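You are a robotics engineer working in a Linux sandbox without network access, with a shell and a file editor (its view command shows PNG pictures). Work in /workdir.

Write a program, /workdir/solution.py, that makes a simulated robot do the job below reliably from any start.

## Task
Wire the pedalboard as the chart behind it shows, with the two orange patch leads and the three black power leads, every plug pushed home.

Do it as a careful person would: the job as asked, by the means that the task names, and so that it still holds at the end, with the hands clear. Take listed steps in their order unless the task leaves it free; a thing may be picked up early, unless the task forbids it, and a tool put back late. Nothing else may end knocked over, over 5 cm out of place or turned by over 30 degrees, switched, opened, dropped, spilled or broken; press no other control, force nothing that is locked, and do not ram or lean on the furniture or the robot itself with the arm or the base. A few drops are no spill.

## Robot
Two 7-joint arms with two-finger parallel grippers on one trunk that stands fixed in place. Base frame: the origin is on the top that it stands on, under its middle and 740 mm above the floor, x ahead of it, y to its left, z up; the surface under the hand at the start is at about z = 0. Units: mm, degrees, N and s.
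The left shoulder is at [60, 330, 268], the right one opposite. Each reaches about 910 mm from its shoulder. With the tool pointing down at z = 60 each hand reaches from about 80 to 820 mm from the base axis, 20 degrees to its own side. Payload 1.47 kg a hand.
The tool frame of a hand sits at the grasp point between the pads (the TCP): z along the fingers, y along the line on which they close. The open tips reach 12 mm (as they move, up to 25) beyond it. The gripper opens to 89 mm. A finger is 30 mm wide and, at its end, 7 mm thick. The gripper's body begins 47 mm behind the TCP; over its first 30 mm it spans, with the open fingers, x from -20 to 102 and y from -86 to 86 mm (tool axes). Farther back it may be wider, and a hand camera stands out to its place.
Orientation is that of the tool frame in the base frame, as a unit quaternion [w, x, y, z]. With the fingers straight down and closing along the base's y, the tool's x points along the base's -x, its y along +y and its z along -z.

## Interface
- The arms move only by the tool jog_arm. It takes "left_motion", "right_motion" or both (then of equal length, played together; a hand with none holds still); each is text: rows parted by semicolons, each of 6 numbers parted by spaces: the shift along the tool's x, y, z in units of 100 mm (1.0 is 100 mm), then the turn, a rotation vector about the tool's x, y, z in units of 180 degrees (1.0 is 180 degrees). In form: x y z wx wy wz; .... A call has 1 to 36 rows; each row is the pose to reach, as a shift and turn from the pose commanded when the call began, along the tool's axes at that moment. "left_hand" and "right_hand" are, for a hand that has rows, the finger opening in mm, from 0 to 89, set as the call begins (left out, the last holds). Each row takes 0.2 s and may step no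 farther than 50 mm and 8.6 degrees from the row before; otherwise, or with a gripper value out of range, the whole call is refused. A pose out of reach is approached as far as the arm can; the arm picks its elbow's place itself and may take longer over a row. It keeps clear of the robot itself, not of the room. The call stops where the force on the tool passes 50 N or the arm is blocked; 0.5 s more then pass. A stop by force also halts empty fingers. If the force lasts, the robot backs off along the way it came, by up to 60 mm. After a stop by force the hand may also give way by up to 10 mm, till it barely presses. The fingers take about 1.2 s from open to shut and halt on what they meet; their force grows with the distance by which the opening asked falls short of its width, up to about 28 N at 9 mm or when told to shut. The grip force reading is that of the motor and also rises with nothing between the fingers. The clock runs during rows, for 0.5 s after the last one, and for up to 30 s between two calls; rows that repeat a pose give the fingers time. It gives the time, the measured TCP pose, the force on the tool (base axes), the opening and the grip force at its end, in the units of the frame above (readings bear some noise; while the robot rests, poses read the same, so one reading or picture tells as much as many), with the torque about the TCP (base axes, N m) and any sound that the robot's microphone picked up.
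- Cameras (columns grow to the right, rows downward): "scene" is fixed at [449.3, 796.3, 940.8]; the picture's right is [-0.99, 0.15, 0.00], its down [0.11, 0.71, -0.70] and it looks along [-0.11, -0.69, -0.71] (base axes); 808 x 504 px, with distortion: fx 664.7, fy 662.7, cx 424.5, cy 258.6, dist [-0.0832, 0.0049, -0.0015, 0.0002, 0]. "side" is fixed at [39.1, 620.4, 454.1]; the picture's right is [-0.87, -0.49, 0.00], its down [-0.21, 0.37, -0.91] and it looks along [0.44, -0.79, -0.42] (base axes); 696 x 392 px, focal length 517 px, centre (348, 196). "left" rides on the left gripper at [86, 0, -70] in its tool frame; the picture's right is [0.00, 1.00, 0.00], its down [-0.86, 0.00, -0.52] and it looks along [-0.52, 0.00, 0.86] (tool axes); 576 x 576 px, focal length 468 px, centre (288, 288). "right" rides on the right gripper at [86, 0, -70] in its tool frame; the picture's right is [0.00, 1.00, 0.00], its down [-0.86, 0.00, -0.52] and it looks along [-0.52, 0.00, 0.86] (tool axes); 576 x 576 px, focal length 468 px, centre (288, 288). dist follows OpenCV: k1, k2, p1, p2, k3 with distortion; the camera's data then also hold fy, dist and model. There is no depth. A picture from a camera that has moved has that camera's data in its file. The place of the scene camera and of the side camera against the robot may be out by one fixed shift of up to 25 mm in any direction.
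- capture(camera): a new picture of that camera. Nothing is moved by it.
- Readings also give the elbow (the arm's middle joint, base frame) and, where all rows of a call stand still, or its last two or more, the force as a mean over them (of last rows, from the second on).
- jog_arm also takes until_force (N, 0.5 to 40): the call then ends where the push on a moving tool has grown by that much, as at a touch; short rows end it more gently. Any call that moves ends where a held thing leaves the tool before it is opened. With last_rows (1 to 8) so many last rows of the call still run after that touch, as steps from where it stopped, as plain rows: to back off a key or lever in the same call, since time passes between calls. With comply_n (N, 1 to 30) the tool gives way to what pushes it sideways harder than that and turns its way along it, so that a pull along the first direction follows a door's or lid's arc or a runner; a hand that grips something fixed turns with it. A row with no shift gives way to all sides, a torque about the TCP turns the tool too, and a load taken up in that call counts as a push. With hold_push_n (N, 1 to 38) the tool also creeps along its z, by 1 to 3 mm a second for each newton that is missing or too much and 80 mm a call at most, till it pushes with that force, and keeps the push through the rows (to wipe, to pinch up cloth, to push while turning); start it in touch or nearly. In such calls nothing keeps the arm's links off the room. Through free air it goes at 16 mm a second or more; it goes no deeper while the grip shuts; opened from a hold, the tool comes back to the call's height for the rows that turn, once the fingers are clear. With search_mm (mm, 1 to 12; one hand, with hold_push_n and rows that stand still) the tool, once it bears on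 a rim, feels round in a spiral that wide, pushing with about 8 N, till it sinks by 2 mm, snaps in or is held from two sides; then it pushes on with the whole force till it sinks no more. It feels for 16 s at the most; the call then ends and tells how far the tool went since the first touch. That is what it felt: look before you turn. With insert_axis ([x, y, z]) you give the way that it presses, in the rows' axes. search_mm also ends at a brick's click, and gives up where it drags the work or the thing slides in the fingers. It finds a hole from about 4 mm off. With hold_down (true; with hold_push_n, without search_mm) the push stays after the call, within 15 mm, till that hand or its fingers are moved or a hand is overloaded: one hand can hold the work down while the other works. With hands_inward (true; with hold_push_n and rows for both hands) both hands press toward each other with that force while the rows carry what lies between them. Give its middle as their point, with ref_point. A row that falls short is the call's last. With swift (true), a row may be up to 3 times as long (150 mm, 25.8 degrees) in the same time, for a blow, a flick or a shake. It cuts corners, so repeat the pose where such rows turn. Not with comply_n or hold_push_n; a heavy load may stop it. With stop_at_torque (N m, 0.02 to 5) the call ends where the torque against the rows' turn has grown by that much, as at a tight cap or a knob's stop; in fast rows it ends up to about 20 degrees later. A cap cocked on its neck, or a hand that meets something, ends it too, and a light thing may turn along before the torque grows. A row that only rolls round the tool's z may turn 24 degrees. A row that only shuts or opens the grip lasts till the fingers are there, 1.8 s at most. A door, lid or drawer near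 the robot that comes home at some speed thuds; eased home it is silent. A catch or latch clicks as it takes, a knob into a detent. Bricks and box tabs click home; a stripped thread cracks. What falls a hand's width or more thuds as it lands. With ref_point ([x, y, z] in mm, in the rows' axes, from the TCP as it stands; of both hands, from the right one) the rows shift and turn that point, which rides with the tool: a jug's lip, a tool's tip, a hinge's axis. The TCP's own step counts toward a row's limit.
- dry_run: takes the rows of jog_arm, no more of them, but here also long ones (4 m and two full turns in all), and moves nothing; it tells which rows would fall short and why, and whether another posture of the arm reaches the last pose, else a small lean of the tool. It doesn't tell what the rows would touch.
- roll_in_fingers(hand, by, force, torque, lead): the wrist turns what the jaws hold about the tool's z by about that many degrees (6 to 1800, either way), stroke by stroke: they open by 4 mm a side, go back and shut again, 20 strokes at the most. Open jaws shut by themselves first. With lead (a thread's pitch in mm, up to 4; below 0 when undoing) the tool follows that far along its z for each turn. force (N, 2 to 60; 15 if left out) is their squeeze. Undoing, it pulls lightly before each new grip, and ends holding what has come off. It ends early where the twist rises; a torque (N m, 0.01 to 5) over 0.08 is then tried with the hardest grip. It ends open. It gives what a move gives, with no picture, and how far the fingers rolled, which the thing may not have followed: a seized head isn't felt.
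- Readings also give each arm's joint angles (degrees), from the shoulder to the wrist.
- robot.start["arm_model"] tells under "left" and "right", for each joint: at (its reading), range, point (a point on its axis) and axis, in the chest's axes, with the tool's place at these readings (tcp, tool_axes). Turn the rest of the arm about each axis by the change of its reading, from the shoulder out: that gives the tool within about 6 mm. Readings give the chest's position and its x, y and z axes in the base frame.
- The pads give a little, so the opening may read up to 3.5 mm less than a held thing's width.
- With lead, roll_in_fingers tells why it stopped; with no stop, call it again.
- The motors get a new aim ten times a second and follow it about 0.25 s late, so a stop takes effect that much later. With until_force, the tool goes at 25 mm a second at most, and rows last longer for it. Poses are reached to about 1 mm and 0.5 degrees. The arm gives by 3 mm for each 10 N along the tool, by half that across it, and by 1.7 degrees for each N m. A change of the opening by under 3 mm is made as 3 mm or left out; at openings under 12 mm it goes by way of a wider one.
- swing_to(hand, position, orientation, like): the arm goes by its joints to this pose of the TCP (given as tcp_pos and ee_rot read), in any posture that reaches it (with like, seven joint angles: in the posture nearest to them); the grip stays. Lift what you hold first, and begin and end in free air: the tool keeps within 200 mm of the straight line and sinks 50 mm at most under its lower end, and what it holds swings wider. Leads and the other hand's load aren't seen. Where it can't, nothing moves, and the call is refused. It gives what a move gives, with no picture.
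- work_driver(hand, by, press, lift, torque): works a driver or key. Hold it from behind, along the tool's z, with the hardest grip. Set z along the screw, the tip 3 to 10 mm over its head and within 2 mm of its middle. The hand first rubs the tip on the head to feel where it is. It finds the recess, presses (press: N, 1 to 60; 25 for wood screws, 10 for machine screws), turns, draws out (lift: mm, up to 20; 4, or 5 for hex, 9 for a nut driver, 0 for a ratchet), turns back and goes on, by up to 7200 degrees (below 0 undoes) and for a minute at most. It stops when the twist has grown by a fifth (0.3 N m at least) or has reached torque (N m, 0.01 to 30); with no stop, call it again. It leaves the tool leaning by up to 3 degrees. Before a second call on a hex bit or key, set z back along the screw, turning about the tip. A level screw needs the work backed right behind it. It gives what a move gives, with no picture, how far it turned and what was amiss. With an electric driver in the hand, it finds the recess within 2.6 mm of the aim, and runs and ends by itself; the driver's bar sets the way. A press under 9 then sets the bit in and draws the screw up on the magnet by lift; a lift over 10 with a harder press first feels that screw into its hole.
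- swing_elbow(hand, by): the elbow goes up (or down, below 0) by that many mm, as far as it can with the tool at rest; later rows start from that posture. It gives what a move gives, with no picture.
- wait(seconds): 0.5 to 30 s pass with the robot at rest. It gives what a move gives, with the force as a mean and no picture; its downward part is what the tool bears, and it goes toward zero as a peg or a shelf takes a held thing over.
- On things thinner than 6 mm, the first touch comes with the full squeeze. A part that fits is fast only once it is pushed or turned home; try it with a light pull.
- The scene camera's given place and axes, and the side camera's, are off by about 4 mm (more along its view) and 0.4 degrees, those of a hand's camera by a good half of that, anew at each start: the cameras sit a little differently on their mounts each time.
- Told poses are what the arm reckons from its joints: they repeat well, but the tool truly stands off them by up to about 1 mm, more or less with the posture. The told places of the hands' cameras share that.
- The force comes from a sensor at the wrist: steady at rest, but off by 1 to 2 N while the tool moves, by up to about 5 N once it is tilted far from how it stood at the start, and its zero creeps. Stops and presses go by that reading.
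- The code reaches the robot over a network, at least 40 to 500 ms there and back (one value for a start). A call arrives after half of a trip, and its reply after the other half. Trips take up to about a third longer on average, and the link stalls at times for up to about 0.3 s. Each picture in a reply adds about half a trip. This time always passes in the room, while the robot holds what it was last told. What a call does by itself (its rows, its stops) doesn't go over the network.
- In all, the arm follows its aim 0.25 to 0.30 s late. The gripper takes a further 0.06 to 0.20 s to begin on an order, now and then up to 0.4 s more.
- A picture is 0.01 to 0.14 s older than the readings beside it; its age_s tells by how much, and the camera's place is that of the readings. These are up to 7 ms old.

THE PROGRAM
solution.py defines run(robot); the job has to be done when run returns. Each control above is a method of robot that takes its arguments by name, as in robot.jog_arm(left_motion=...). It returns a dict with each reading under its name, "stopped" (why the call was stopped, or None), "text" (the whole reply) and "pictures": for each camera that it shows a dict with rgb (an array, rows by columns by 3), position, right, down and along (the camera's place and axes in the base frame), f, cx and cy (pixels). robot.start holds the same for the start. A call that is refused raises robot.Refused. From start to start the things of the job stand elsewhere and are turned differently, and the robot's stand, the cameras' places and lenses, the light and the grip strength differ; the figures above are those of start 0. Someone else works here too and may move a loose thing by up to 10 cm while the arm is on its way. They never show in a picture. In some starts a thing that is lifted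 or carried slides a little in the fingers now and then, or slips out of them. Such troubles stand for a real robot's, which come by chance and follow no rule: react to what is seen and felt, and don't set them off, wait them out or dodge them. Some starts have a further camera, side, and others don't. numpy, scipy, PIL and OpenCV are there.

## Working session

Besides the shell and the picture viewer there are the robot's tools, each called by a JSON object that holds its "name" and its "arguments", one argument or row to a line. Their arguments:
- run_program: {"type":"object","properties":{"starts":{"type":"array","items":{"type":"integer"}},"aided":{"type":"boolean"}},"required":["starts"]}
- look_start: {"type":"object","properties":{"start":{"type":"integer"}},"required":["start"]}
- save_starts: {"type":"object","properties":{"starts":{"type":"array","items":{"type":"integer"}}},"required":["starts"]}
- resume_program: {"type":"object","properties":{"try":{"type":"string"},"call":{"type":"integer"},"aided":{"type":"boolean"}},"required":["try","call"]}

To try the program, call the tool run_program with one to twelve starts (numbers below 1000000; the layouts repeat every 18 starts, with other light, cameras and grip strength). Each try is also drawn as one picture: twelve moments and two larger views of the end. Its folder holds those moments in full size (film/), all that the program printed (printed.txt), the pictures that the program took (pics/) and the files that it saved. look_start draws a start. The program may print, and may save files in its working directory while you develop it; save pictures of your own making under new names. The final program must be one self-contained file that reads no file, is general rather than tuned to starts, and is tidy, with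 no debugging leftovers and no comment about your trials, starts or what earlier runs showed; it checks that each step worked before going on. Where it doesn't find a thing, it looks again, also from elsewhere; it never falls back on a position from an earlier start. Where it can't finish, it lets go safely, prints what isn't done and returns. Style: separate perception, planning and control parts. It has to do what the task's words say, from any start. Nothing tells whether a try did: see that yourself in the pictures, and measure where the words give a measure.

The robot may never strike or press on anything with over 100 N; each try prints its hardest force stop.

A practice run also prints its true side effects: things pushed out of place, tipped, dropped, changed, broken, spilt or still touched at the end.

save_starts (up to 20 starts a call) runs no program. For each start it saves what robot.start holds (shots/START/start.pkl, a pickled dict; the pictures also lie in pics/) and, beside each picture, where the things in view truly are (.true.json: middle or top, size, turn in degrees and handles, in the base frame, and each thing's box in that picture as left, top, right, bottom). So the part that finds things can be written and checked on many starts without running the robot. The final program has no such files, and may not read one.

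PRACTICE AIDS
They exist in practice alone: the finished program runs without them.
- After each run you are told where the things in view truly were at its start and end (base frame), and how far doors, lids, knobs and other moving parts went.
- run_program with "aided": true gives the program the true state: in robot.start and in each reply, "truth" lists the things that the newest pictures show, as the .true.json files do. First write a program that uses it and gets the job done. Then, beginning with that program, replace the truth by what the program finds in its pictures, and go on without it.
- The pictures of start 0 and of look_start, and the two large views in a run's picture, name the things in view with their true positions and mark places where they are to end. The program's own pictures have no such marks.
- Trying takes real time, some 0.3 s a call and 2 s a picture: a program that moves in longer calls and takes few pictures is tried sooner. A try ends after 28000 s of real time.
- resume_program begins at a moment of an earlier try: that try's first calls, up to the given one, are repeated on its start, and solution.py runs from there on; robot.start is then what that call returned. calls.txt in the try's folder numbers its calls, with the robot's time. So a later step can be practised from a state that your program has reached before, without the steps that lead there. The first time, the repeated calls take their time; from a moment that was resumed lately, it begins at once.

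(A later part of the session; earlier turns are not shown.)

```bash
cd /workdir && cat src/c_plan.py
```

```text
# ======================================================================================
# Planning: the arms, the room, and ways through it
# ======================================================================================

def hand_spheres(opening):
    """Spheres (x, y, z, radius) that cover a gripper, in its tool frame; the fingers come first."""
    half, reach = opening / 2, 25 - 13 * (opening / 89) ** 2
    spheres = []
    for side in (-1, 1):
        spheres += [(x, side * (half + 3.5), reach - z, 4.5) for x in (-12, 0, 12) for z in (4, 14, 24, 35)]
        spheres += [(0, side * (half + 6.5), reach - z, 7) for z in (13, 23, 33)]
    for side in (-1, 1):
        spheres += [(0, side * (half + 11), reach - 50, 15), (0, side * (38 + 0.36 * opening), -48, 17)]
        spheres += [(2, side * 22, z, r) for z, r in ((-72, 32), (-100, 34), (-130, 36))]
        spheres += [(0, side * 44, -165, 14)]
    spheres += [(88, 0, -83, 22), (62, 0, -103, 10), (44, 0, -116, 10), (-42, 0, -101, 27)]
    return np.array(spheres, float)


FINGER_SPHERES = 30


class Arm:
    """Kinematics and bulk of one arm. Postures come as arrays of shape (n, 7)."""

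    def __init__(self, start, side):
        model = start["arm_model"][side]
        chest = Pose(np.array(start["chest position"], float), np.array(start["chest axes"], float).T)
        self.zero = np.array(model["at"], float)
        self.low, self.high = (np.array(model["range"], float) + (3, -3)).T
        self.points = chest.out(model["point"])
        self.axes = unit(np.array(model["axis"]) @ chest.R.T)
        self.tool = Pose(chest.out(model["tcp"]),
                         Rotation.from_matrix(chest.R @ np.array(model["tool_axes"]).T).as_matrix())
        self.cross = np.array([np.cross(np.eye(3), axis) for axis in self.axes])
        self.link_of, self.centres, self.radii = self._link_spheres()

    def _link_spheres(self):
        mirror = np.sign(self.axes[0][2])
        upper, fore = mirror * self.axes[2], mirror * self.axes[4]
        out2, out4, out6 = (-mirror * self.axes[k] for k in (1, 3, 5))
        shoulder, elbow, wrist, flange = self.points[[0, 3, 4, 6]]
        root = wrist - 342.5 * fore
        chains = [
            (0, 48, [shoulder - 230 * UP, shoulder - 110 * UP]),
            (1, 47, [shoulder - 70 * UP, shoulder]),
            (2, 43, [shoulder - 85 * out2, shoulder - 80 * out2 + 110 * upper, shoulder + 130 * upper]),
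            (3, 46, [shoulder + 165 * upper, shoulder + 230 * upper, elbow]),
            (4, 42, [elbow + 45 * out4, elbow + 92 * out4, root + 85 * out4 + 90 * fore, root + 100 * fore]),
            (5, 42, [root + 140 * fore, root + 200 * fore]),
            (5, 35, [root + 225 * fore + 45 * out6, wrist + 72 * out6 - 70 * fore, wrist + 65 * out6]),
            (6, 41, [wrist + 25 * out6, wrist, flange - 97 * self.tool.R[:, 2], flange]),
        ]
        spheres = []
        for link, radius, corners in chains:
            spheres.append((link, corners[0], radius))
            for a, b in zip(corners, corners[1:]):
                count = math.ceil(np.linalg.norm(b - a) / 40)
                spheres += [(link, a + (b - a) * (k + 1) / count, radius) for k in range(count)]
        return tuple(np.array(column) for column in zip(*spheres))

    def _links(self, q):
        angles = np.radians(q - self.zero)[:, :, None, None]
        steps = np.eye(3) + np.sin(angles) * self.cross + (1 - np.cos(angles)) * (self.cross @ self.cross)
        R, t = [np.broadcast_to(np.eye(3), (len(q), 3, 3))], [np.zeros((len(q), 3))]
        for k in range(7):
            R.append(R[-1] @ steps[:, k])
            t.append(t[-1] + (R[-2] - R[-1]) @ self.points[k])
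        return np.stack(R, 1), np.stack(t, 1)

    def tools(self, q):
        R, t = self._links(q)
        return R[:, 7] @ self.tool.p + t[:, 7], R[:, 7] @ self.tool.R

    def pose(self, q):
        p, R = self.tools(np.array([q], float))
        return Pose(p[0], R[0])

    def spheres(self, q, opening):
        """Centres (n, m, 3) and radii (m) of the links' spheres, followed by the hand's."""
        R, t = self._links(q)
        links = np.einsum("nmij,mj->nmi", R[:, self.link_of], self.centres) + t[:, self.link_of]
        hand = hand_spheres(opening)
        centres = np.einsum("nij,mj->nmi", R[:, 7], self.tool.out(hand[:, :3])) + t[:, 7, None]
        return np.concatenate([links, centres], 1), np.concatenate([self.radii, hand[:, 3]])

    def _jacobian(self, q):
        """The tool's positions and axes, and its motion (n, 7, 6) per radian of each joint."""
        R, t = self._links(q)
        p = R[:, 7] @ self.tool.p + t[:, 7]
        axes = np.einsum("nkij,kj->nki", R[:, :7], self.axes)
        points = np.einsum("nkij,kj->nki", R[:, :7], self.points) + t[:, :7]
        return p, R[:, 7] @ self.tool.R, np.concatenate([np.cross(axes, p[:, None] - points) / 300, axes], 2)

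    def _step(self, q, goal, damping):
        """The least joint motion towards a pose, and the miss before it in mm."""
        p, R, J = self._jacobian(q)
        spin = Rotation.from_matrix(goal.R @ R.transpose(0, 2, 1)).as_rotvec()
        miss = np.concatenate([(goal.p - p) / 300, spin], 1)
        dq = J @ np.linalg.solve(J.transpose(0, 2, 1) @ J + damping * np.eye(6), miss[..., None])
        return np.degrees(dq[..., 0]), 300 * np.linalg.norm(miss, axis=1)

    def solve(self, goal, seeds):
        """Distinct postures that reach a pose, searched from the seed postures."""
        q = np.array(seeds, float)
        for count in range(36):
            dq, miss = self._step(q, goal, 0.02 if count < 15 else 1e-4)
            q += dq * np.minimum(1, 25 / (np.abs(dq).max(1, keepdims=True) + 1e-9))
            q[:, [0, 2, 4, 6]] = (q[:, [0, 2, 4, 6]] + 180) % 360 - 180
            q[:, [1, 3, 5]] = np.clip(q, self.low, self.high)[:, [1, 3, 5]]
        q = q[(miss < 0.3) & self.within_limits(q)]
        return q[np.sort(np.unique(np.round(q / 8), axis=0, return_index=True)[1])]

    def follow(self, q, poses):
        """The postures (steps, n, 7) that straight jogs through the poses lead to, and which ones get there."""
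        track, good = [np.array(q, float)], np.ones(len(q), bool)
        for a, b in zip(poses, poses[1:]):
            distance, angle = a.gap(b)
            count = max(1, math.ceil(distance / 20), math.ceil(angle / 5))
            for k in range(count):
                q, goal = track[-1], a.towards(b, (k + 1) / count)
                for _ in range(2):
                    dq, miss = self._step(q, goal, 1e-4)
                    q = q + np.clip(dq, -25, 25)
                good &= (miss < 5) & self.within_limits(q) & (np.abs(q - track[-1]).max(1) < 18)
                track.append(q)
        return np.array(track), good

    def self_motion(self, q, way, step, count):
        """Postures, a step apart, that the arm passes as it swings its elbow one way with the tool at rest."""
        goal, chain, last = self.pose(q), [], None
        for _ in range(count):
            idle = np.linalg.svd(self._jacobian(q[None])[2][0])[0][:, 6]
            idle = idle * (way if last is None else np.sign(idle @ last))
            q, last = q + step * idle / np.abs(idle).max(), idle
            for _ in range(3):
                q = q + self._step(q[None], goal, 1e-4)[0][0]
            if not self.within_limits(q):
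                break
            chain.append(q)
        return np.array(chain)

    def within_limits(self, q):
        return ((q >= self.low) & (q <= self.high)).all(-1)


def box_distance(points, low, high):
    beyond = np.maximum(np.subtract(low, points), np.subtract(points, high))
    return np.linalg.norm(np.maximum(beyond, 0), axis=-1) + np.minimum(beyond.max(-1), 0)


def rod_distance(points, a, b):
    a, b = np.asarray(a, float), np.asarray(b, float)
    share = np.clip((points - a) @ (b - a) / ((b - a) @ (b - a)), 0, 1)
    return np.linalg.norm(points - a - share[..., None] * (b - a), axis=-1)


def sphere_gap(a, a_radii, b, b_radii):
    """The least gap between two sets of spheres, for each posture."""
    squares = (a * a).sum(-1)[:, :, None] + (b * b).sum(-1)[:, None] - 2 * a @ b.transpose(0, 2, 1)
    return (np.sqrt(np.maximum(squares, 0)) - a_radii[:, None] - b_radii).min((1, 2))


class Room:
    """What the arms have to keep clear of."""

    def __init__(self, wall_y, board=None):
        self.wall_y = wall_y
        self.board = board
        self.standing = {}
        self.hanging = None

    def fixed_distance(self, points):
        """From the wall, the chart and the robot's own mast."""
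        distance = points[..., 1] - self.wall_y
        distance = np.minimum(distance, rod_distance(points, (-5, 0, 90), (-190, 0, 790)) - 25)
        distance = np.minimum(distance, box_distance(points, (-90, -48, 0), (80, 48, 118)))
        if self.board is not None:
            local = self.board.into(points)
            distance = np.minimum(distance, 125 + 0.3 * np.clip(points[..., 2], 0, 450) - local[..., 0])
        return distance

    def work_distance(self, points):
        """From the table, the board and the plugs that stand in it."""
        distance = points[..., 2]
        if self.board is not None:
            local = self.board.into(points)
            for low, high in BOARD_BOXES:
                distance = np.minimum(distance, box_distance(local, low, high))
            for jack, kind in self.standing.items():
                foot = np.array(JACKS[jack])
                distance = np.minimum(distance, rod_distance(local, foot, foot + UP * kind.body) - kind.radius)
        return distance

    def cord_distance(self, points):
        """From where cords may be: the loops over the board, and a lead that hangs from a hand."""
        distance = np.full(points.shape[:-1], np.inf)
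        if self.standing:
            distance = box_distance(self.board.into(points), (-130, -170, -65), (130, 170, 100))
        if self.hanging is not None:
            distance = np.minimum(distance, rod_distance(points, *self.hanging) - 25)
        return distance


SIDES = ("left", "right")
OTHER = {"left": "right", "right": "left"}


class Trouble(Exception):
    """A step could not be done or did not work."""


class Planner:
    """Finds postures and ways for one arm at a time. `state` gives each arm's (posture, opening)."""

    EASY = np.array([10, -15, 15, 125, 0, 65, 0], float)
    EASY_WEIGHT = np.array([0.06, 0.12, 0.06, 0.03, 0.10, 0.05, 0.0])
    TRAVEL_WEIGHT = np.array([1, 1.2, 1, 1, 0.6, 0.6, 0.3])

    def __init__(self, arms, room):
        self.arms, self.room = arms, room
        self.random = np.random.default_rng(0)
        self.seeds = self.random.uniform([-100, -55, -100, 70, -80, 10, -175], [100, 45, 100, 165, 80, 120, 175], (60, 7))

    def clearance(self, side, q, state, fine=False):
        """The room to spare, beyond the margins, at each posture. Fine work lets the fingers touch things."""
        arm = self.arms[side]
        centres, radii = arm.spheres(q, state[side][1])
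        links = len(arm.radii)
        link_of = np.concatenate([arm.link_of, np.full(len(radii) - links, 7)])
        moving = link_of > 1
        coarse = np.ones(len(radii), bool)
        coarse[links:links + FINGER_SPHERES] = False
        coarse[links:links + FINGER_SPHERES:4] = True
        spare = (self.room.fixed_distance(centres[:, moving]) - radii[moving]).min(1) - 8

        near = link_of > 4
        if fine:
            near[links:links + FINGER_SPHERES] = False
            spare = np.minimum(spare, 4 * (self.room.work_distance(centres[:, near]) - radii[near]).min(1) - 8)
        else:
            spare = np.minimum(spare, (self.room.work_distance(centres[:, near]) - radii[near]).min(1) - 15)
            spare = np.minimum(spare, (self.room.cord_distance(centres[:, near]) - radii[near]).min(1))

        inner, outer = link_of <= 2, (link_of >= 5) & coarse
        spare = np.minimum(spare, sphere_gap(centres[:, inner], radii[inner], centres[:, outer], radii[outer]) - 10)
        if OTHER[side] not in state:
            return spare
        other_q, other_opening = state[OTHER[side]]
        others, other_radii = self.arms[OTHER[side]].spheres(np.atleast_2d(other_q), other_opening)
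        mine = moving & coarse
        return np.minimum(spare, sphere_gap(centres[:, mine], radii[mine], others[:, coarse], other_radii[coarse]) - 15)

    def merit(self, side, q, poses, state, fine):
        """How well jogs through the poses would go from each posture; minus infinity where they fail."""
        arm = self.arms[side]
        track, good = arm.follow(q, poses)
        merit = np.full(len(q), -np.inf)
        track = track[:, good]
        if good.any():
            spare = self.clearance(side, track.reshape(-1, 7), state, fine).reshape(track.shape[:2])
            slack = np.minimum(track - arm.low, arm.high - track).min((0, 2))
            unease = np.abs(track - self.EASY).max(0) @ self.EASY_WEIGHT
            allowed = spare.min(0) >= np.minimum(0, spare[0] - 1)
            merit[good] = np.where(allowed, np.minimum(spare[1:].min(0) if len(spare) > 1 else spare[0], 30)
                                   + 1.5 * np.minimum(slack, 15) - unease, -np.inf)
        return merit

    def postures(self, side, poses, state, fine=False, wrist=0):
        """(merit, posture) for the first pose, best first, from which jogs lead on through the rest.

        `wrist` is the sign that the last joint must have, or 0 for either.
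        """
        now = state[side][0]
        q = self.arms[side].solve(poses[0], np.vstack([now, self.seeds]))
        q = q[q[:, 6] * wrist >= 0]
        if len(q):
            q = q[self.clearance(side, q, state, fine) >= 0]
        if not len(q):
            return []
        merit = self.merit(side, q, poses, state, fine) - 0.06 * np.abs(q - now) @ self.TRAVEL_WEIGHT
        return [(merit[k], q[k]) for k in np.argsort(-merit) if np.isfinite(merit[k])]

    def _swings(self, side, poses, state, fine, beside):
        """(merit, postures) of the elbow swings after which jogs through the poses work, best first."""
        arm, now = self.arms[side], state[side][0]
        least = min(0, self.clearance(side, now[None], state, fine)[0] - 1)
        chains = [[now]]
        for way in (1, -1):
            chain = arm.self_motion(now, way, step=8, count=16)
            if len(chain):
                free = np.append(self.clearance(side, chain, state, fine) >= least, False)
                chains += [[now, *chain[:k + 1]] for k in range(int(np.argmin(free)))]
        merit = self.merit(side, np.array([chain[-1] for chain in chains]), poses, {side: state[side], **beside}, fine)
        merit -= [9 + len(chain) if len(chain) > 1 else 0 for chain in chains]
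        return [(merit[k], chains[k]) for k in np.argsort(-merit) if np.isfinite(merit[k])]

    def elbow_swings(self, paths, state, fine):
        """For one arm or both, the postures that lead with the tool at rest to the best one for
        jogs through its poses; or None if there is none."""
        if len(paths) == 1:
            (side, poses), = paths.items()
            swings = self._swings(side, poses, state, fine, {OTHER[side]: state[OTHER[side]]})
            return {side: swings[0][1][:0:-3][::-1]} if swings else None
        count = max(math.ceil(max(a.gap(b)[0] / 18, a.gap(b)[1] / 4.5)) for poses in paths.values()
                    for a, b in zip(poses, poses[1:])) + 1
        options = {}
        for side, poses in paths.items():
            steps = [poses[0]] + [a.towards(b, (k + 1) / count) for a, b in zip(poses, poses[1:]) for k in range(count)]
            swings = self._swings(side, poses, state, fine, {})[:14]
            if not swings:
                return None
            tracks = self.arms[side].follow(np.array([chain[-1] for _, chain in swings]), steps)[0]
            options[side] = [(merit, chain, tracks[:, k]) for k, (merit, chain) in enumerate(swings)]
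        pairs = sorted(itertools.product(options["left"], options["right"]), key=lambda pair: -pair[0][0] - pair[1][0])
        for (_, left_chain, left_track), (_, right_chain, right_track) in pairs[:40]:
            beside = {"left": state["left"], "right": (right_track, state["right"][1])}
            spare = self.clearance("left", left_track, beside, fine)
            if spare.min() >= min(0, spare[0] - 1):
                return {"left": left_chain[:0:-3][::-1], "right": right_chain[:0:-3][::-1]}
        return None

    def route(self, side, choices, state, fine, wrist, keep):
        """(index, postures on the way) for the best of several lists of poses, the earlier preferred; or None."""
        ranked = []
        for index, poses in enumerate(choices):
            ranked += [(merit - 4 * index, index, q) for merit, q in self.postures(side, poses, state, fine, wrist)[:2]]
            if len(ranked) >= 4 and max(option[0] for option in ranked) > 30 - 4 * index:
                break
        for _, index, q in sorted(ranked, key=lambda option: -option[0])[:6]:
            way = self.way(side, q, state, keep)
            if way is not None:
                return index, way
        return None

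    def way(self, side, goal, state, keep=None):
        """Postures that lead to a goal by straight moves of the joints, or None.

        `keep(positions, axes)` tells which tool poses are allowed on the way.
        """
        arm, now = self.arms[side], state[side][0]
        lack = min(0, self.clearance(side, now[None], state)[0])

        def line(a, b):
            count = max(1, math.ceil((np.abs(b - a) * self.TRAVEL_WEIGHT).max() / 2.5))
            q = a + np.linspace(0, 1, count + 1)[1:, None] * (b - a)
            least = np.minimum(0, lack - 2 + 0.25 * np.abs(q - now).max(1)) if lack else 0
            free = self.clearance(side, q, state) >= least
            if keep is not None:
                free &= keep(*arm.tools(q))
            return q[:int(np.argmin(np.append(free, False)))], free.all()

        path = [now, goal] if line(now, goal)[1] else self._grow_trees(arm, now, goal, line)
        if path is None:
            return None
        short = [now]
        while len(path) > 1:
            k = next(k for k in range(len(path) - 1, 0, -1) if k == 1 or line(path[0], path[k])[1])
            pieces = math.ceil((np.abs(path[k] - path[0]) * self.TRAVEL_WEIGHT).max() / 45)
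            short += [path[0] + (path[k] - path[0]) * (n + 1) / pieces for n in range(pieces)]
            path = path[k:]
        return short[1:]

    def _grow_trees(self, arm, start, goal, line):
        """Grows a random tree of postures from each end until the two meet."""
        trees = [([start], [None]), ([goal], [None])]

        def reach(tree, target):
            nodes, parents = tree
            k = int(np.argmin(np.linalg.norm((np.array(nodes) - target) * self.TRAVEL_WEIGHT, axis=1)))
            free, whole = line(nodes[k], target)
            if len(free) < 3 and not whole:
                return None, False
            nodes.append(target if whole else free[-2])
            parents.append(k)
            return nodes[-1], whole

        def branch(tree):
            k, path = len(tree[0]) - 1, []
            while k is not None:
                path.append(tree[0][k])
                k = tree[1][k]
            return path

        for count in range(250):
            middle = start + self.random.uniform(-0.1, 1.1) * (goal - start)
            target = np.clip(middle + self.random.normal(0, 10 + 0.2 * count, 7), arm.low, arm.high)
            node, _ = reach(trees[count % 2], target)
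            if node is not None and reach(trees[1 - count % 2], node)[1]:
                return branch(trees[0])[::-1] + branch(trees[1])[1:]
        return None
```

```bash
cd /workdir && cat src/cc_poses.py src/d_control.py
```

```text
# ======================================================================================
# Planning: how the hands hold and carry the plugs
# ======================================================================================

FACING = {"left": -90.0, "right": 90.0}
HALF_TURN = np.diag([-1.0, -1.0, 1.0])
GRASP_POINT = np.array([-6.0, 0.0, 13.5])
GRASP_LEAN = 28.0
GRASP_BEHIND = {PATCH: 32.0, POWER: 26.5}
PAD_CORNERS = np.array([(16.0, 0.0, 25.0), (-16.0, 0.0, 25.0)])
CORD_BEND = 28.0


@dataclass
class Hold:
    """A plug in a hand, in the tool's frame. Only an upright hold can plug it in."""
    plug: Plug
    upright: bool

    def axes(self, side, lean, turned=0.0):
        """Tool axes that lean towards the other hand, with the cord leaving on that side."""
        R = leaning(FACING[side] + turned, lean)
        return R if self.plug.axis[0] > 0 else R @ HALF_TURN

    def carrying(self, side, place, lean, turned=0.0):
        """The tool pose that has the middle of the plug's body at a place."""
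        return Pose.placing(self.plug.at(self.plug.kind.body / 2), place, self.axes(side, lean, turned))

    def standing(self, side, point, turned=0.0):
        """The tool pose that has the plug point down with its point at a place."""
        R = leaning(FACING[side] + turned, GRASP_LEAN)
        return Pose.placing(self.plug.point, point, turn_onto(R @ self.plug.axis, -UP) @ R)

    def hang_place(self, pose):
        """Where the middle of the body of the lead's other plug will hang."""
        plug = self.plug.carried_by(pose)
        kind, bend = plug.kind, math.radians(angle_between(plug.axis, UP)) / 2
        out = 2 * CORD_BEND * math.sin(bend) * heading(azimuth_of(-plug.axis))
        drop = kind.cord + kind.relief + kind.body / 2 - 2 * CORD_BEND * (1 - math.cos(bend))
        return plug.at(kind.body + kind.relief) + out - drop * UP

    def dangling(self, side, place, lean, turned=0.0):
        """The tool pose that lets the lead's other plug hang at a place."""
        R = self.axes(side, lean, turned)
        return Pose(place - self.hang_place(Pose(np.zeros(3), R)), R)


def table_grasp(plug, behind, lean, camera_at_point):
    """The tool pose that pinches a lying plug, or its cord, so far behind the front of its body.

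    The fingers lean towards the plug's point and reach down to what it lies on.
    """
    R = leaning(azimuth_of(plug.axis), lean) @ (HALF_TURN if camera_at_point else np.eye(3))
    lowest = PAD_CORNERS[np.argmin(PAD_CORNERS @ R[2])] * (min(1, abs(lean) / 25), 1, 1)
    pose = Pose.placing(lowest, plug.at(behind), R)
    pose.p[2] = plug.front[2] - plug.kind.radius + 0.5 - (PAD_CORNERS @ R[2]).min()
    return pose


def upright_grasp(plug, azimuth):
    """The tool pose that takes a hanging or standing plug, and the direction in which it comes in."""
    tilt = turn_onto(-UP, plug.axis)
    pose = Pose.placing(GRASP_POINT, plug.at(GRASP_BEHIND[plug.kind]), tilt @ leaning(azimuth, GRASP_LEAN))
    return pose, tilt @ heading(azimuth)


def hand_over_place(board):
    """Where plugs are to hang: within easy reach of both hands, high above the cords on the board."""
    return np.array([250.0, 0.0, 250.0])


TABLE_OPENING = 27.0


def grasp_ways(kind, on_cord):
    """(behind, lean, camera at the point) for taking a lying plug by its body or by its cord, the best first."""
    if on_cord:
        return [(kind.body + kind.relief + more, lean, camera_at_point) for more in (22, 42)
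                for lean in (0, -8, 8) for camera_at_point in (True, False)]
    return [(kind.body / 2, lean, camera_at_point) for lean in (0, 15, 30, -18, 42) for camera_at_point in (True, False)]


def lift_path(plug, way, place):
    grasp = table_grasp(plug, *way)
    return [grasp.shifted(70 * UP), grasp, grasp.shifted(110 * UP)]

# ======================================================================================
# Control: the robot's calls
# ======================================================================================

class Rig:
    """The robot with its latest readings. Moves go through the planner and raise Trouble if they fail."""

    def __init__(self, robot):
        self.robot = robot
        self.readings = robot.start
        self.arms = {side: Arm(robot.start, side) for side in SIDES}
        centres, radii = self.arms["right"].spheres(self.posture("right")[None], self.opening("right"))
        self.room = Room(wall_y=(centres[0, :, 1] - radii).min() + 8)
        self.planner = Planner(self.arms, self.room)
        self.mounts = {side: np.zeros(6) for side in SIDES}

    def pose(self, side):
        w, x, y, z = self.readings[side + "_ee_rot"]
        return Pose(np.array(self.readings[side + "_tcp_pos"], float), Rotation.from_quat([x, y, z, w]).as_matrix())

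    def posture(self, side):
        return np.array(self.readings[side + "_joint angles"], float)

    def opening(self, side):
        return float(self.readings[side + "_opening"])

    def force(self, side):
        return np.array(self.readings[side + "_ft_force"], float)

    def state(self):
        return {side: (self.posture(side), self.opening(side)) for side in SIDES}

    def _call(self, name, **arguments):
        try:
            self.readings = getattr(self.robot, name)(**arguments)
        except self.robot.Refused as refusal:
            raise Trouble(f"{name} was refused: {refusal}") from refusal
        return self.readings["stopped"]

    def look(self, side):
        picture = self.robot.capture(camera=side)["pictures"][side]
        return View.of(picture, side).corrected(self.mounts[side])

    def wait(self, seconds):
        self._call("wait", seconds=seconds)

    def grip(self, side, opening):
        """Sets the fingers and returns the opening that they reach."""
        self._call("jog_arm", **{side + "_motion": "0 0 0 0 0 0", side + "_hand": float(opening)})
        return self.opening(side)

    def jog(self, goals, step=30.0, **options):
        """Straight moves of one hand or both, unchecked. Returns why the robot stopped, if it did."""
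        gaps = [self.pose(side).gap(goal) for side, goal in goals.items()]
        count = max(max(math.ceil(distance / step), math.ceil(angle / 6)) for distance, angle in gaps)
        count = min(36, max(1, count))
        for side, goal in goals.items():
            now = self.pose(side)
            whole = np.concatenate([now.into(goal.p) / 100, Rotation.from_matrix(now.R.T @ goal.R).as_rotvec() / math.pi])
            options[side + "_motion"] = "; ".join(" ".join(f"{value:.5f}" for value in whole * (k + 1) / count)
                                                  for k in range(count))
        return self._call("jog_arm", **options)

    def swing(self, side, postures):
        for q in postures:
            pose = self.arms[side].pose(q)
            x, y, z, w = Rotation.from_matrix(pose.R).as_quat().tolist()
            stopped = self._call("swing_to", hand=side, position=pose.p.tolist(), orientation=[w, x, y, z], like=q.tolist())
            if stopped:
                raise Trouble(stopped)

    def travel(self, side, choices, fine=False, wrist=0, keep=None):
        """Takes a hand round all obstacles to the start of the best of several lists of poses.

        The rest of that list can then be jogged through. Returns the index of the list.
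        """
        found = self.planner.route(side, choices, self.state(), fine, wrist, keep)
        if found is None:
            raise Trouble(f"the {side} hand has no free way to {np.round(choices[0][0].p)}")
        self.swing(side, found[1])
        return found[0]

    def glide(self, choices, fine=True, **options):
        """Checked straight moves along the first of the choices that keeps clear; returns its index.

        A choice gives a list of poses for one hand, or lists of equal length for both.
        """
        for index, paths in enumerate(choices):
            swings = self.planner.elbow_swings({side: [self.pose(side), *poses] for side, poses in paths.items()},
                                               self.state(), fine)
            if swings is not None:
                break
        else:
            raise Trouble(f"no straight move to {[np.round(poses[-1].p).tolist() for poses in choices[0].values()]} keeps clear")
        for side, postures in swings.items():
            self.swing(side, postures)
        for poses in zip(*paths.values()):
            stopped = self.jog(dict(zip(paths, poses)), **options)
            if stopped:
                raise Trouble(stopped)
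        return index

    def push(self, side, axis, force, search):
        """Feels for a hole along a tool-frame axis and pushes into it. Returns whether it snapped."""
        self._call("jog_arm", **{side + "_motion": "; ".join(["0 0 0 0 0 0"] * 3)}, hold_push_n=force,
                   search_mm=search, insert_axis=np.asarray(axis).tolist())
        return "snap" in str(self.readings.get("heard", ""))

    def settle(self, side, goal):
        """Takes out what a move has fallen short by."""
        for _ in range(2):
            distance, angle = self.pose(side).gap(goal)
            if distance < 0.45 and angle < 0.4:
                break
            self.jog({side: goal})
```

```bash
cd /workdir && cat src/e_job.py
```

```text
# ======================================================================================
# The job
# ======================================================================================

class Job:
    def __init__(self, robot):
        self.rig = Rig(robot)
        self.room = self.rig.room
        self.holds = {}
        self.place = None
        self.missed = []

    def say(self, text):
        print(f"{self.rig.readings['clock']:.0f} s: {text}")

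    def look(self, side):
        return self.rig.look(side)

    # ---- Finding the board

    def park(self, side):
        back = -heading(FACING[side])
        self.rig.travel(side, [[Pose(out * back + (x, 0, 340), leaning(FACING[side] * share, 5))]
                               for out, x, share in ((300, 280, 1), (300, 280, 1.4), (250, 240, 1.7), (200, 220, 2))], wrist=1)

    def look_from(self, side, poses):
        """A view from the best of the poses, as a list that is empty if the hand can't get there."""
        try:
            self.rig.travel(side, [[pose] for pose in poses])
        except Trouble:
            return []
        return [self.look(side)]

    def locate_board(self):
        views = [View.of(self.rig.robot.start["pictures"][side], side) for side in SIDES]
        self.room.board = find_board(views)
        for side in ("right", "left"):
            self.park(side)
            if self.room.board is None:
                views.append(self.look(side))
                self.room.board = find_board(views[-1:]) or find_board(views)
        for x, y in ((320, -120), (320, 80), (220, -200), (380, -260)):
            if self.room.board is None:
                views += self.look_from("left", [viewpoint((x, y, 0), azimuth, 5, 470) for azimuth in (-90, -50, -130)])
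                self.room.board = find_board(views[-1:]) or find_board(views)
        if self.room.board is None:
            raise Trouble("the pedalboard is not to be seen")
        return views

    def survey(self):
        """Finds the board and the wall, and how the cameras sit on the hands."""
        views = self.locate_board()
        middle = self.room.board.out((25, 0, 0))
        stands = [(0, 22, 230), (35, 8, 270), (-28, -5, 280), (60, 0, 300), (10, -12, 300), (0, 5, 340)]
        for side in ("left", "right"):
            found = []
            for turned, lean, distance in stands:
                if len(found) < 3:
                    azimuth = FACING[side] * (1 + turned / 90)
                    found += self.look_from(side, [viewpoint(middle, azimuth, lean, distance)])
            views += found
            self.park(side)
        self.room.board, self.rig.mounts, used = calibrate(views, self.room.board)
        if min(used.values()) < 2:
            raise Trouble("the jacks don't show in enough pictures")
        wall_y = find_wall([view.corrected(self.rig.mounts[view.side]) for view in views], self.room.board)
        if wall_y is not None:
            self.room.wall_y = min(wall_y, self.room.wall_y + 15)
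        self.place = hand_over_place(self.room.board)
        self.say(f"the board is at {np.round(self.room.board.p, 1)}, the wall at y = {self.room.wall_y:.0f}")

    # ---- Picking a lead up

    def search_stands(self, kind):
        """(hand, place on the table) to look at, the likeliest first."""
        x, y, _ = self.room.board.p
        right = [("right", (x - 130, y - 285)), ("right", (x + 20, y - 285))]
        left = [("left", (x - 170, y + 300)), ("left", (x - 20, y + 300))]
        front = [("right", (x - 210, y - 110)), ("left", (x - 210, y + 90))]
        far = [("left", (x - 120, y + 520))]
        return right + front + left + far if kind is PATCH else left + front + far + right

    def pick(self, kind):
        for side, (x, y) in self.search_stands(kind):
            self.rig.grip(side, 89)
            target = np.array([max(x, 190), y, 0])
            views = self.look_from(side, [viewpoint(target, azimuth, -12, 340, 17) for azimuth in (180, FACING[side], 0, -FACING[side])])
            plugs = [plug for view in views for plug in lying_plugs(view, kind, self.room)]
            if self.pick_among(plugs, side):
                return
            self.park(side)
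        self.missed.clear()
        raise Trouble(f"no {kind.name} lead is to be seen where a hand can take it")

    def pick_among(self, plugs, looker):
        """Tries the best grasp of the plugs that a hand can get to. False if there is none."""
        plugs = [plug for plug in plugs if sum(np.linalg.norm(plug.front - place) < 10 for place in self.missed) < 2]
        for on_cord in (False, True):
            for side in (looker, OTHER[looker]):
                state = {side: (self.rig.posture(side), TABLE_OPENING)}
                for plug in plugs:
                    ways = [way for way in grasp_ways(plug.kind, on_cord)
                            if self.rig.planner.postures(side, lift_path(plug, way, self.place)[:3], state, fine=True)]
                    if ways:
                        if side != looker:
                            self.park(looker)
                        self.pick_plug(side, plug, ways)
                        return True
        return False

    def pick_plug(self, side, plug, ways):
        rig, kind = self.rig, plug.kind
        self.missed.append(plug.front)
        rig.grip(side, TABLE_OPENING)
        way = ways[rig.travel(side, [lift_path(plug, way, self.place)[:3] for way in ways], fine=True)]
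        plug = refine_plug([self.look(side)], plug, (3, 3, 0), (0.08, 0.08, 0), (2.5, 1.6, 1.0))
        if plug.score < LYING_SCORE:
            raise Trouble(f"the plug is no longer at {np.round(plug.front)}")
        above, grasp, *_ = lift_path(plug, way, self.place)
        rig.glide([{side: [above, grasp.shifted(16 * UP)]}])
        rig.jog({side: grasp}, until_force=5)
        short = rig.pose(side).p[2] - grasp.p[2]
        if short > 4 or rig.grip(side, 0) < 1.2:
            rig.grip(side, TABLE_OPENING)
            rig.jog({side: above})
            raise Trouble("the fingers did not get hold of the plug")
        self.holds[side] = Hold(plug.seen_from(rig.pose(side)), upright=False)
        self.say(f"the {side} hand has a {kind.name} lead")
        rig.jog({side: above})

    # ---- Getting both plugs upright

    def check_holds(self):
        for side in list(self.holds):
            if self.rig.opening(side) < (8 if self.holds[side].upright else 1.2):
                del self.holds[side]
                raise Trouble(f"the plug has slipped out of the {side} hand")

    def hang(self, side):
        """Lifts a lead till its other plug hangs free, and brings that to the hand-over place."""
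        rig, hold = self.rig, self.holds[side]
        pose = rig.pose(side)
        if np.linalg.norm(hold.hang_place(pose) - self.place) < 30 and rig.posture(side)[6] > -120:
            return
        rise = 150 - hold.hang_place(pose)[2]
        if rise > 10:
            across = (self.place - pose.p) * (1, 1, 0)
            rig.glide([{side: [Pose(pose.p + (rise - less) * UP + share * across + (ahead, 0, 0), pose.R)]}
                       for less in (0, 50, 100, 180) for share, ahead in ((0, 0), (0, 80), (0.3, 0), (0.3, 80), (0.6, 0), (0.6, 80))], step=15)
            self.check_holds()
        floor = min(rig.pose(side).p[2], self.place[2] + hold.plug.kind.cord - 80) - 30
        rig.travel(side, [[hold.dangling(side, self.place, lean)] for lean in ((10, 18) if hold.upright else (15, 30))],
                   keep=lambda p, R: (p[:, 2] > floor) & (R[:, 2, 2] < -0.4))
        self.check_holds()

    def still_view(self, side):
        """A view once the hanging plug has stopped swinging."""
        for seconds in (8, 6, 8, 10, 15, 20):
            self.rig.wait(seconds)
            self.check_holds()
            views = [self.look(side), self.look(side)]
            if not moved(*views):
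                break
        return views[1]

    def find_hanging(self, side):
        rig, holder = self.rig, OTHER[side]
        kind, near = self.holds[holder].plug.kind, self.holds[holder].hang_place(rig.pose(holder))
        views = []
        self.room.hanging = (near - 60 * UP, near + 280 * UP)
        try:
            for stands, reach in ((((30, 115), (-26, 115), (0, 100)), 45), (((45, 190), (-12, 190), (15, 170)), 90)):
                for turned, back in stands:
                    azimuths = [FACING[side] * (1 + (turned + more) / 90) for more in (0, 10, -10)]
                    rig.travel(side, [[Pose.placing(GRASP_POINT, near - back * heading(azimuth) + (back - 55) * UP, leaning(azimuth, lean))]
                                      for lean in (25, 10) for azimuth in azimuths], wrist=1)
                    views.append(self.still_view(side) if len(views) % 3 == 0 else self.look(side))
                plug = hanging_plug(views[-3:], kind, near, reach)
                if plug.score > HANGING_SCORE:
                    return plug, views[-3:]
        finally:
            self.room.hanging = None
        raise Trouble("the hanging plug is not to be seen")

    def take_hanging(self, side):
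        rig = self.rig
        rig.grip(side, 60)
        plug, views = self.find_hanging(side)
        grasps = [upright_grasp(plug, FACING[side] + turned) for turned in (0, 15, -15, 30, -30, 50, -50)]
        grasp, way_in = grasps[rig.glide([{side: [grasp.shifted(-55 * way_in), grasp]} for grasp, way_in in grasps], step=14)]
        rig.settle(side, grasp)
        again = refine_plug(views + 2 * [self.look(side)], plug, (1, 1, 1), (0.03, 0.03, 0.03), (1.5, 1.0))
        if again.score < HANGING_SCORE or np.linalg.norm(again.front - plug.front) > 4 or not self.shut_on(side, again):
            rig.grip(side, 60)
            rig.jog({side: grasp.shifted(-70 * way_in)})
            raise Trouble("the fingers missed the hanging plug")
        self.say(f"the {side} hand has a plug upright")

    def shut_on(self, side, plug):
        """Shuts the fingers on a plug that stands or hangs between them. Returns whether they hold it."""
        if abs(self.rig.grip(side, 0) - 2 * plug.kind.radius) > 2.5:
            return False
        held = plug.seen_from(self.rig.pose(side))
        self.holds[side] = Hold(Plug(held.kind, held.front * (1, 0, 1), unit(held.axis * (1, 0, 1))), upright=True)
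        return True

    def side_by_side(self, height, apart=140):
        """Poses with both plugs level with each other, so far above the hand-over place."""
        return {side: hold.carrying(side, self.place + height * UP - apart / 2 * heading(FACING[side]), GRASP_LEAN)
                for side, hold in self.holds.items()}

    def come_level(self):
        self.rig.glide([{side: [pose] for side, pose in self.side_by_side(height, apart).items()}
                        for height, apart in ((120, 140), (150, 160), (60, 140))])
        self.check_holds()

    def let_hang(self, side):
        """Lowers this hand's plug till it all but hangs from the other hand, and lets it go."""
        rig, holder, hold = self.rig, OTHER[side], self.holds[side]
        self.come_level()
        back = -heading(FACING[side])
        rig.glide([{holder: [self.holds[holder].dangling(holder, self.place, 10)],
                    side: [hold.carrying(side, self.place + 25 * back + slack * UP, lean)]}
                   for slack in (25, 60) for lean in ((GRASP_LEAN,) if hold.upright else (55, 45, 35))])
        self.check_holds()
        rig.grip(side, 60)
        del self.holds[side]
        pose = rig.pose(side)
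        rig.glide([{side: [pose.shifted(far * back + up * UP)]} for far, up in ((70, 40), (55, 70), (40, 40))])

    # ---- Plugging in

    def jack_place(self, jack):
        return self.room.board.out(JACKS[jack])

    def slack_places(self, link):
        """Places for the second plug's point that stretch the cord out the way its slack is to lie."""
        start = self.jack_place(link.jack(link.first))
        return [start + share * link.kind.cord * self.room.board.R @ heading(link.slack + turned * np.sign(link.slack - 180)) + up * UP
                for share, turned, up in ((0.62, 0, 75), (0.55, 12, 80), (0.5, 30, 80), (0.45, 55, 90), (0.4, 80, 90))]

    def carry_to_board(self, link):
        rig, first, second = self.rig, link.first, OTHER[link.first]
        self.come_level()
        over = self.jack_place(link.jack(first)) + 60 * UP
        rig.glide([{side: [self.holds[side].standing(side, point + 90 * UP), self.holds[side].standing(side, point)]
                    for side, point in ((first, over), (second, waiting))} for waiting in self.slack_places(link)])
        self.check_holds()

    def plug_in(self, side, jack):
        """Pushes the held plug home, lets it go and draws the hand away."""
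        rig, hold, place = self.rig, self.holds[side], self.jack_place(jack)
        ready = hold.standing(side, place + 4 * UP)
        rig.glide([{side: [ready.shifted(up * UP), ready.shifted(25 * UP)]} for up in (60, 40)], step=15)
        for force, search in ((28, 6), (38, 10)):
            self.check_holds()
            rig.jog({side: ready}, until_force=6)
            snapped = rig.push(side, hold.plug.axis, force, search)
            miss = hold.plug.carried_by(rig.pose(side)).front - place
            if snapped and np.linalg.norm(miss[:2]) < 14:
                break
            if miss[2] > hold.plug.kind.pin - 3:
                rig.jog({side: ready.shifted(12 * UP)})
        else:
            rig.jog({side: rig.pose(side).shifted((hold.plug.kind.pin + 40) * UP)}, step=10)
            hold.upright = False
            raise Trouble(f"the plug did not snap into {jack}")
        rig.grip(side, 2 * hold.plug.kind.radius + 7)
        del self.holds[side]
        self.room.standing[jack] = hold.plug.kind
        self.say(f"{jack} is plugged")
        self.draw_away(side)

    def draw_away(self, side):
        """Draws an open hand back and up from the board, taking care not to pull on a cord."""
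        rig, back = self.rig, -heading(FACING[side])
        rig.jog({side: rig.pose(side).shifted(30 * back + 45 * UP)}, until_force=6)
        pose = rig.pose(side)
        rig.glide([{side: [pose.shifted(far * back + up * UP)]} for far, up in ((70, 110), (40, 120), (10, 120), (10, 70))], until_force=6)

    def pull_out(self, side, jack):
        """Takes a standing plug upright and pulls it out of its jack."""
        rig, kind = self.rig, self.room.standing[jack]
        plug = Plug(kind, self.jack_place(jack), -UP)
        grasp, way_in = upright_grasp(plug, FACING[side])
        rig.grip(side, 2 * kind.radius + 7)
        del self.room.standing[jack]
        try:
            before = grasp.shifted(45 * UP - 30 * way_in)
            rig.travel(side, [[before.shifted(110 * UP - far * way_in), before, grasp] for far in (40, 10)], fine=True, wrist=1)
            rig.glide([{side: [before]}])
            rig.jog({side: grasp}, until_force=8)
            if rig.pose(side).gap(grasp)[0] > 3 or not self.shut_on(side, plug):
                rig.grip(side, 2 * kind.radius + 7)
                self.draw_away(side)
                raise Trouble(f"the fingers did not get hold of the plug in {jack}")
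        except Trouble:
            self.room.standing[jack] = kind
            raise
        rig.jog({side: grasp.shifted((kind.pin + 45) * UP)}, step=4)
        self.check_holds()

    # ---- The whole

    def next_step(self, link):
        """Does what brings a link nearer to done, going by what the hands hold and what is plugged."""
        self.check_holds()
        plugged = [side for side in SIDES if link.jack(side) in self.room.standing]
        awry = [side for side, hold in self.holds.items() if not hold.upright]
        if plugged:
            side = OTHER[plugged[0]]
            if side in self.holds and not awry:
                self.plug_in(side, link.jack(side))
            else:
                self.pull_out(plugged[0], link.jack(plugged[0]))
        elif not self.holds:
            for side in SIDES:
                self.park(side)
            self.pick(link.kind)
        elif len(self.holds) == 1:
            side, = self.holds
            self.hang(side)
            self.take_hanging(OTHER[side])
        elif awry:
            self.let_hang(awry[0])
        else:
            self.carry_to_board(link)
            self.plug_in(link.first, link.jack(link.first))

    def is_done(self, link):
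        return link.left in self.room.standing and link.right in self.room.standing

    def wire(self, link):
        troubles = 0
        while not self.is_done(link):
            try:
                self.next_step(link)
            except Trouble as trouble:
                self.say(trouble)
                troubles += 1
                if troubles > 8:
                    raise

    def run(self):
        self.survey()
        for link in CHART:
            self.wire(link)
        for side in SIDES:
            self.park(side)


def run(robot):
    Job(robot).run()
```

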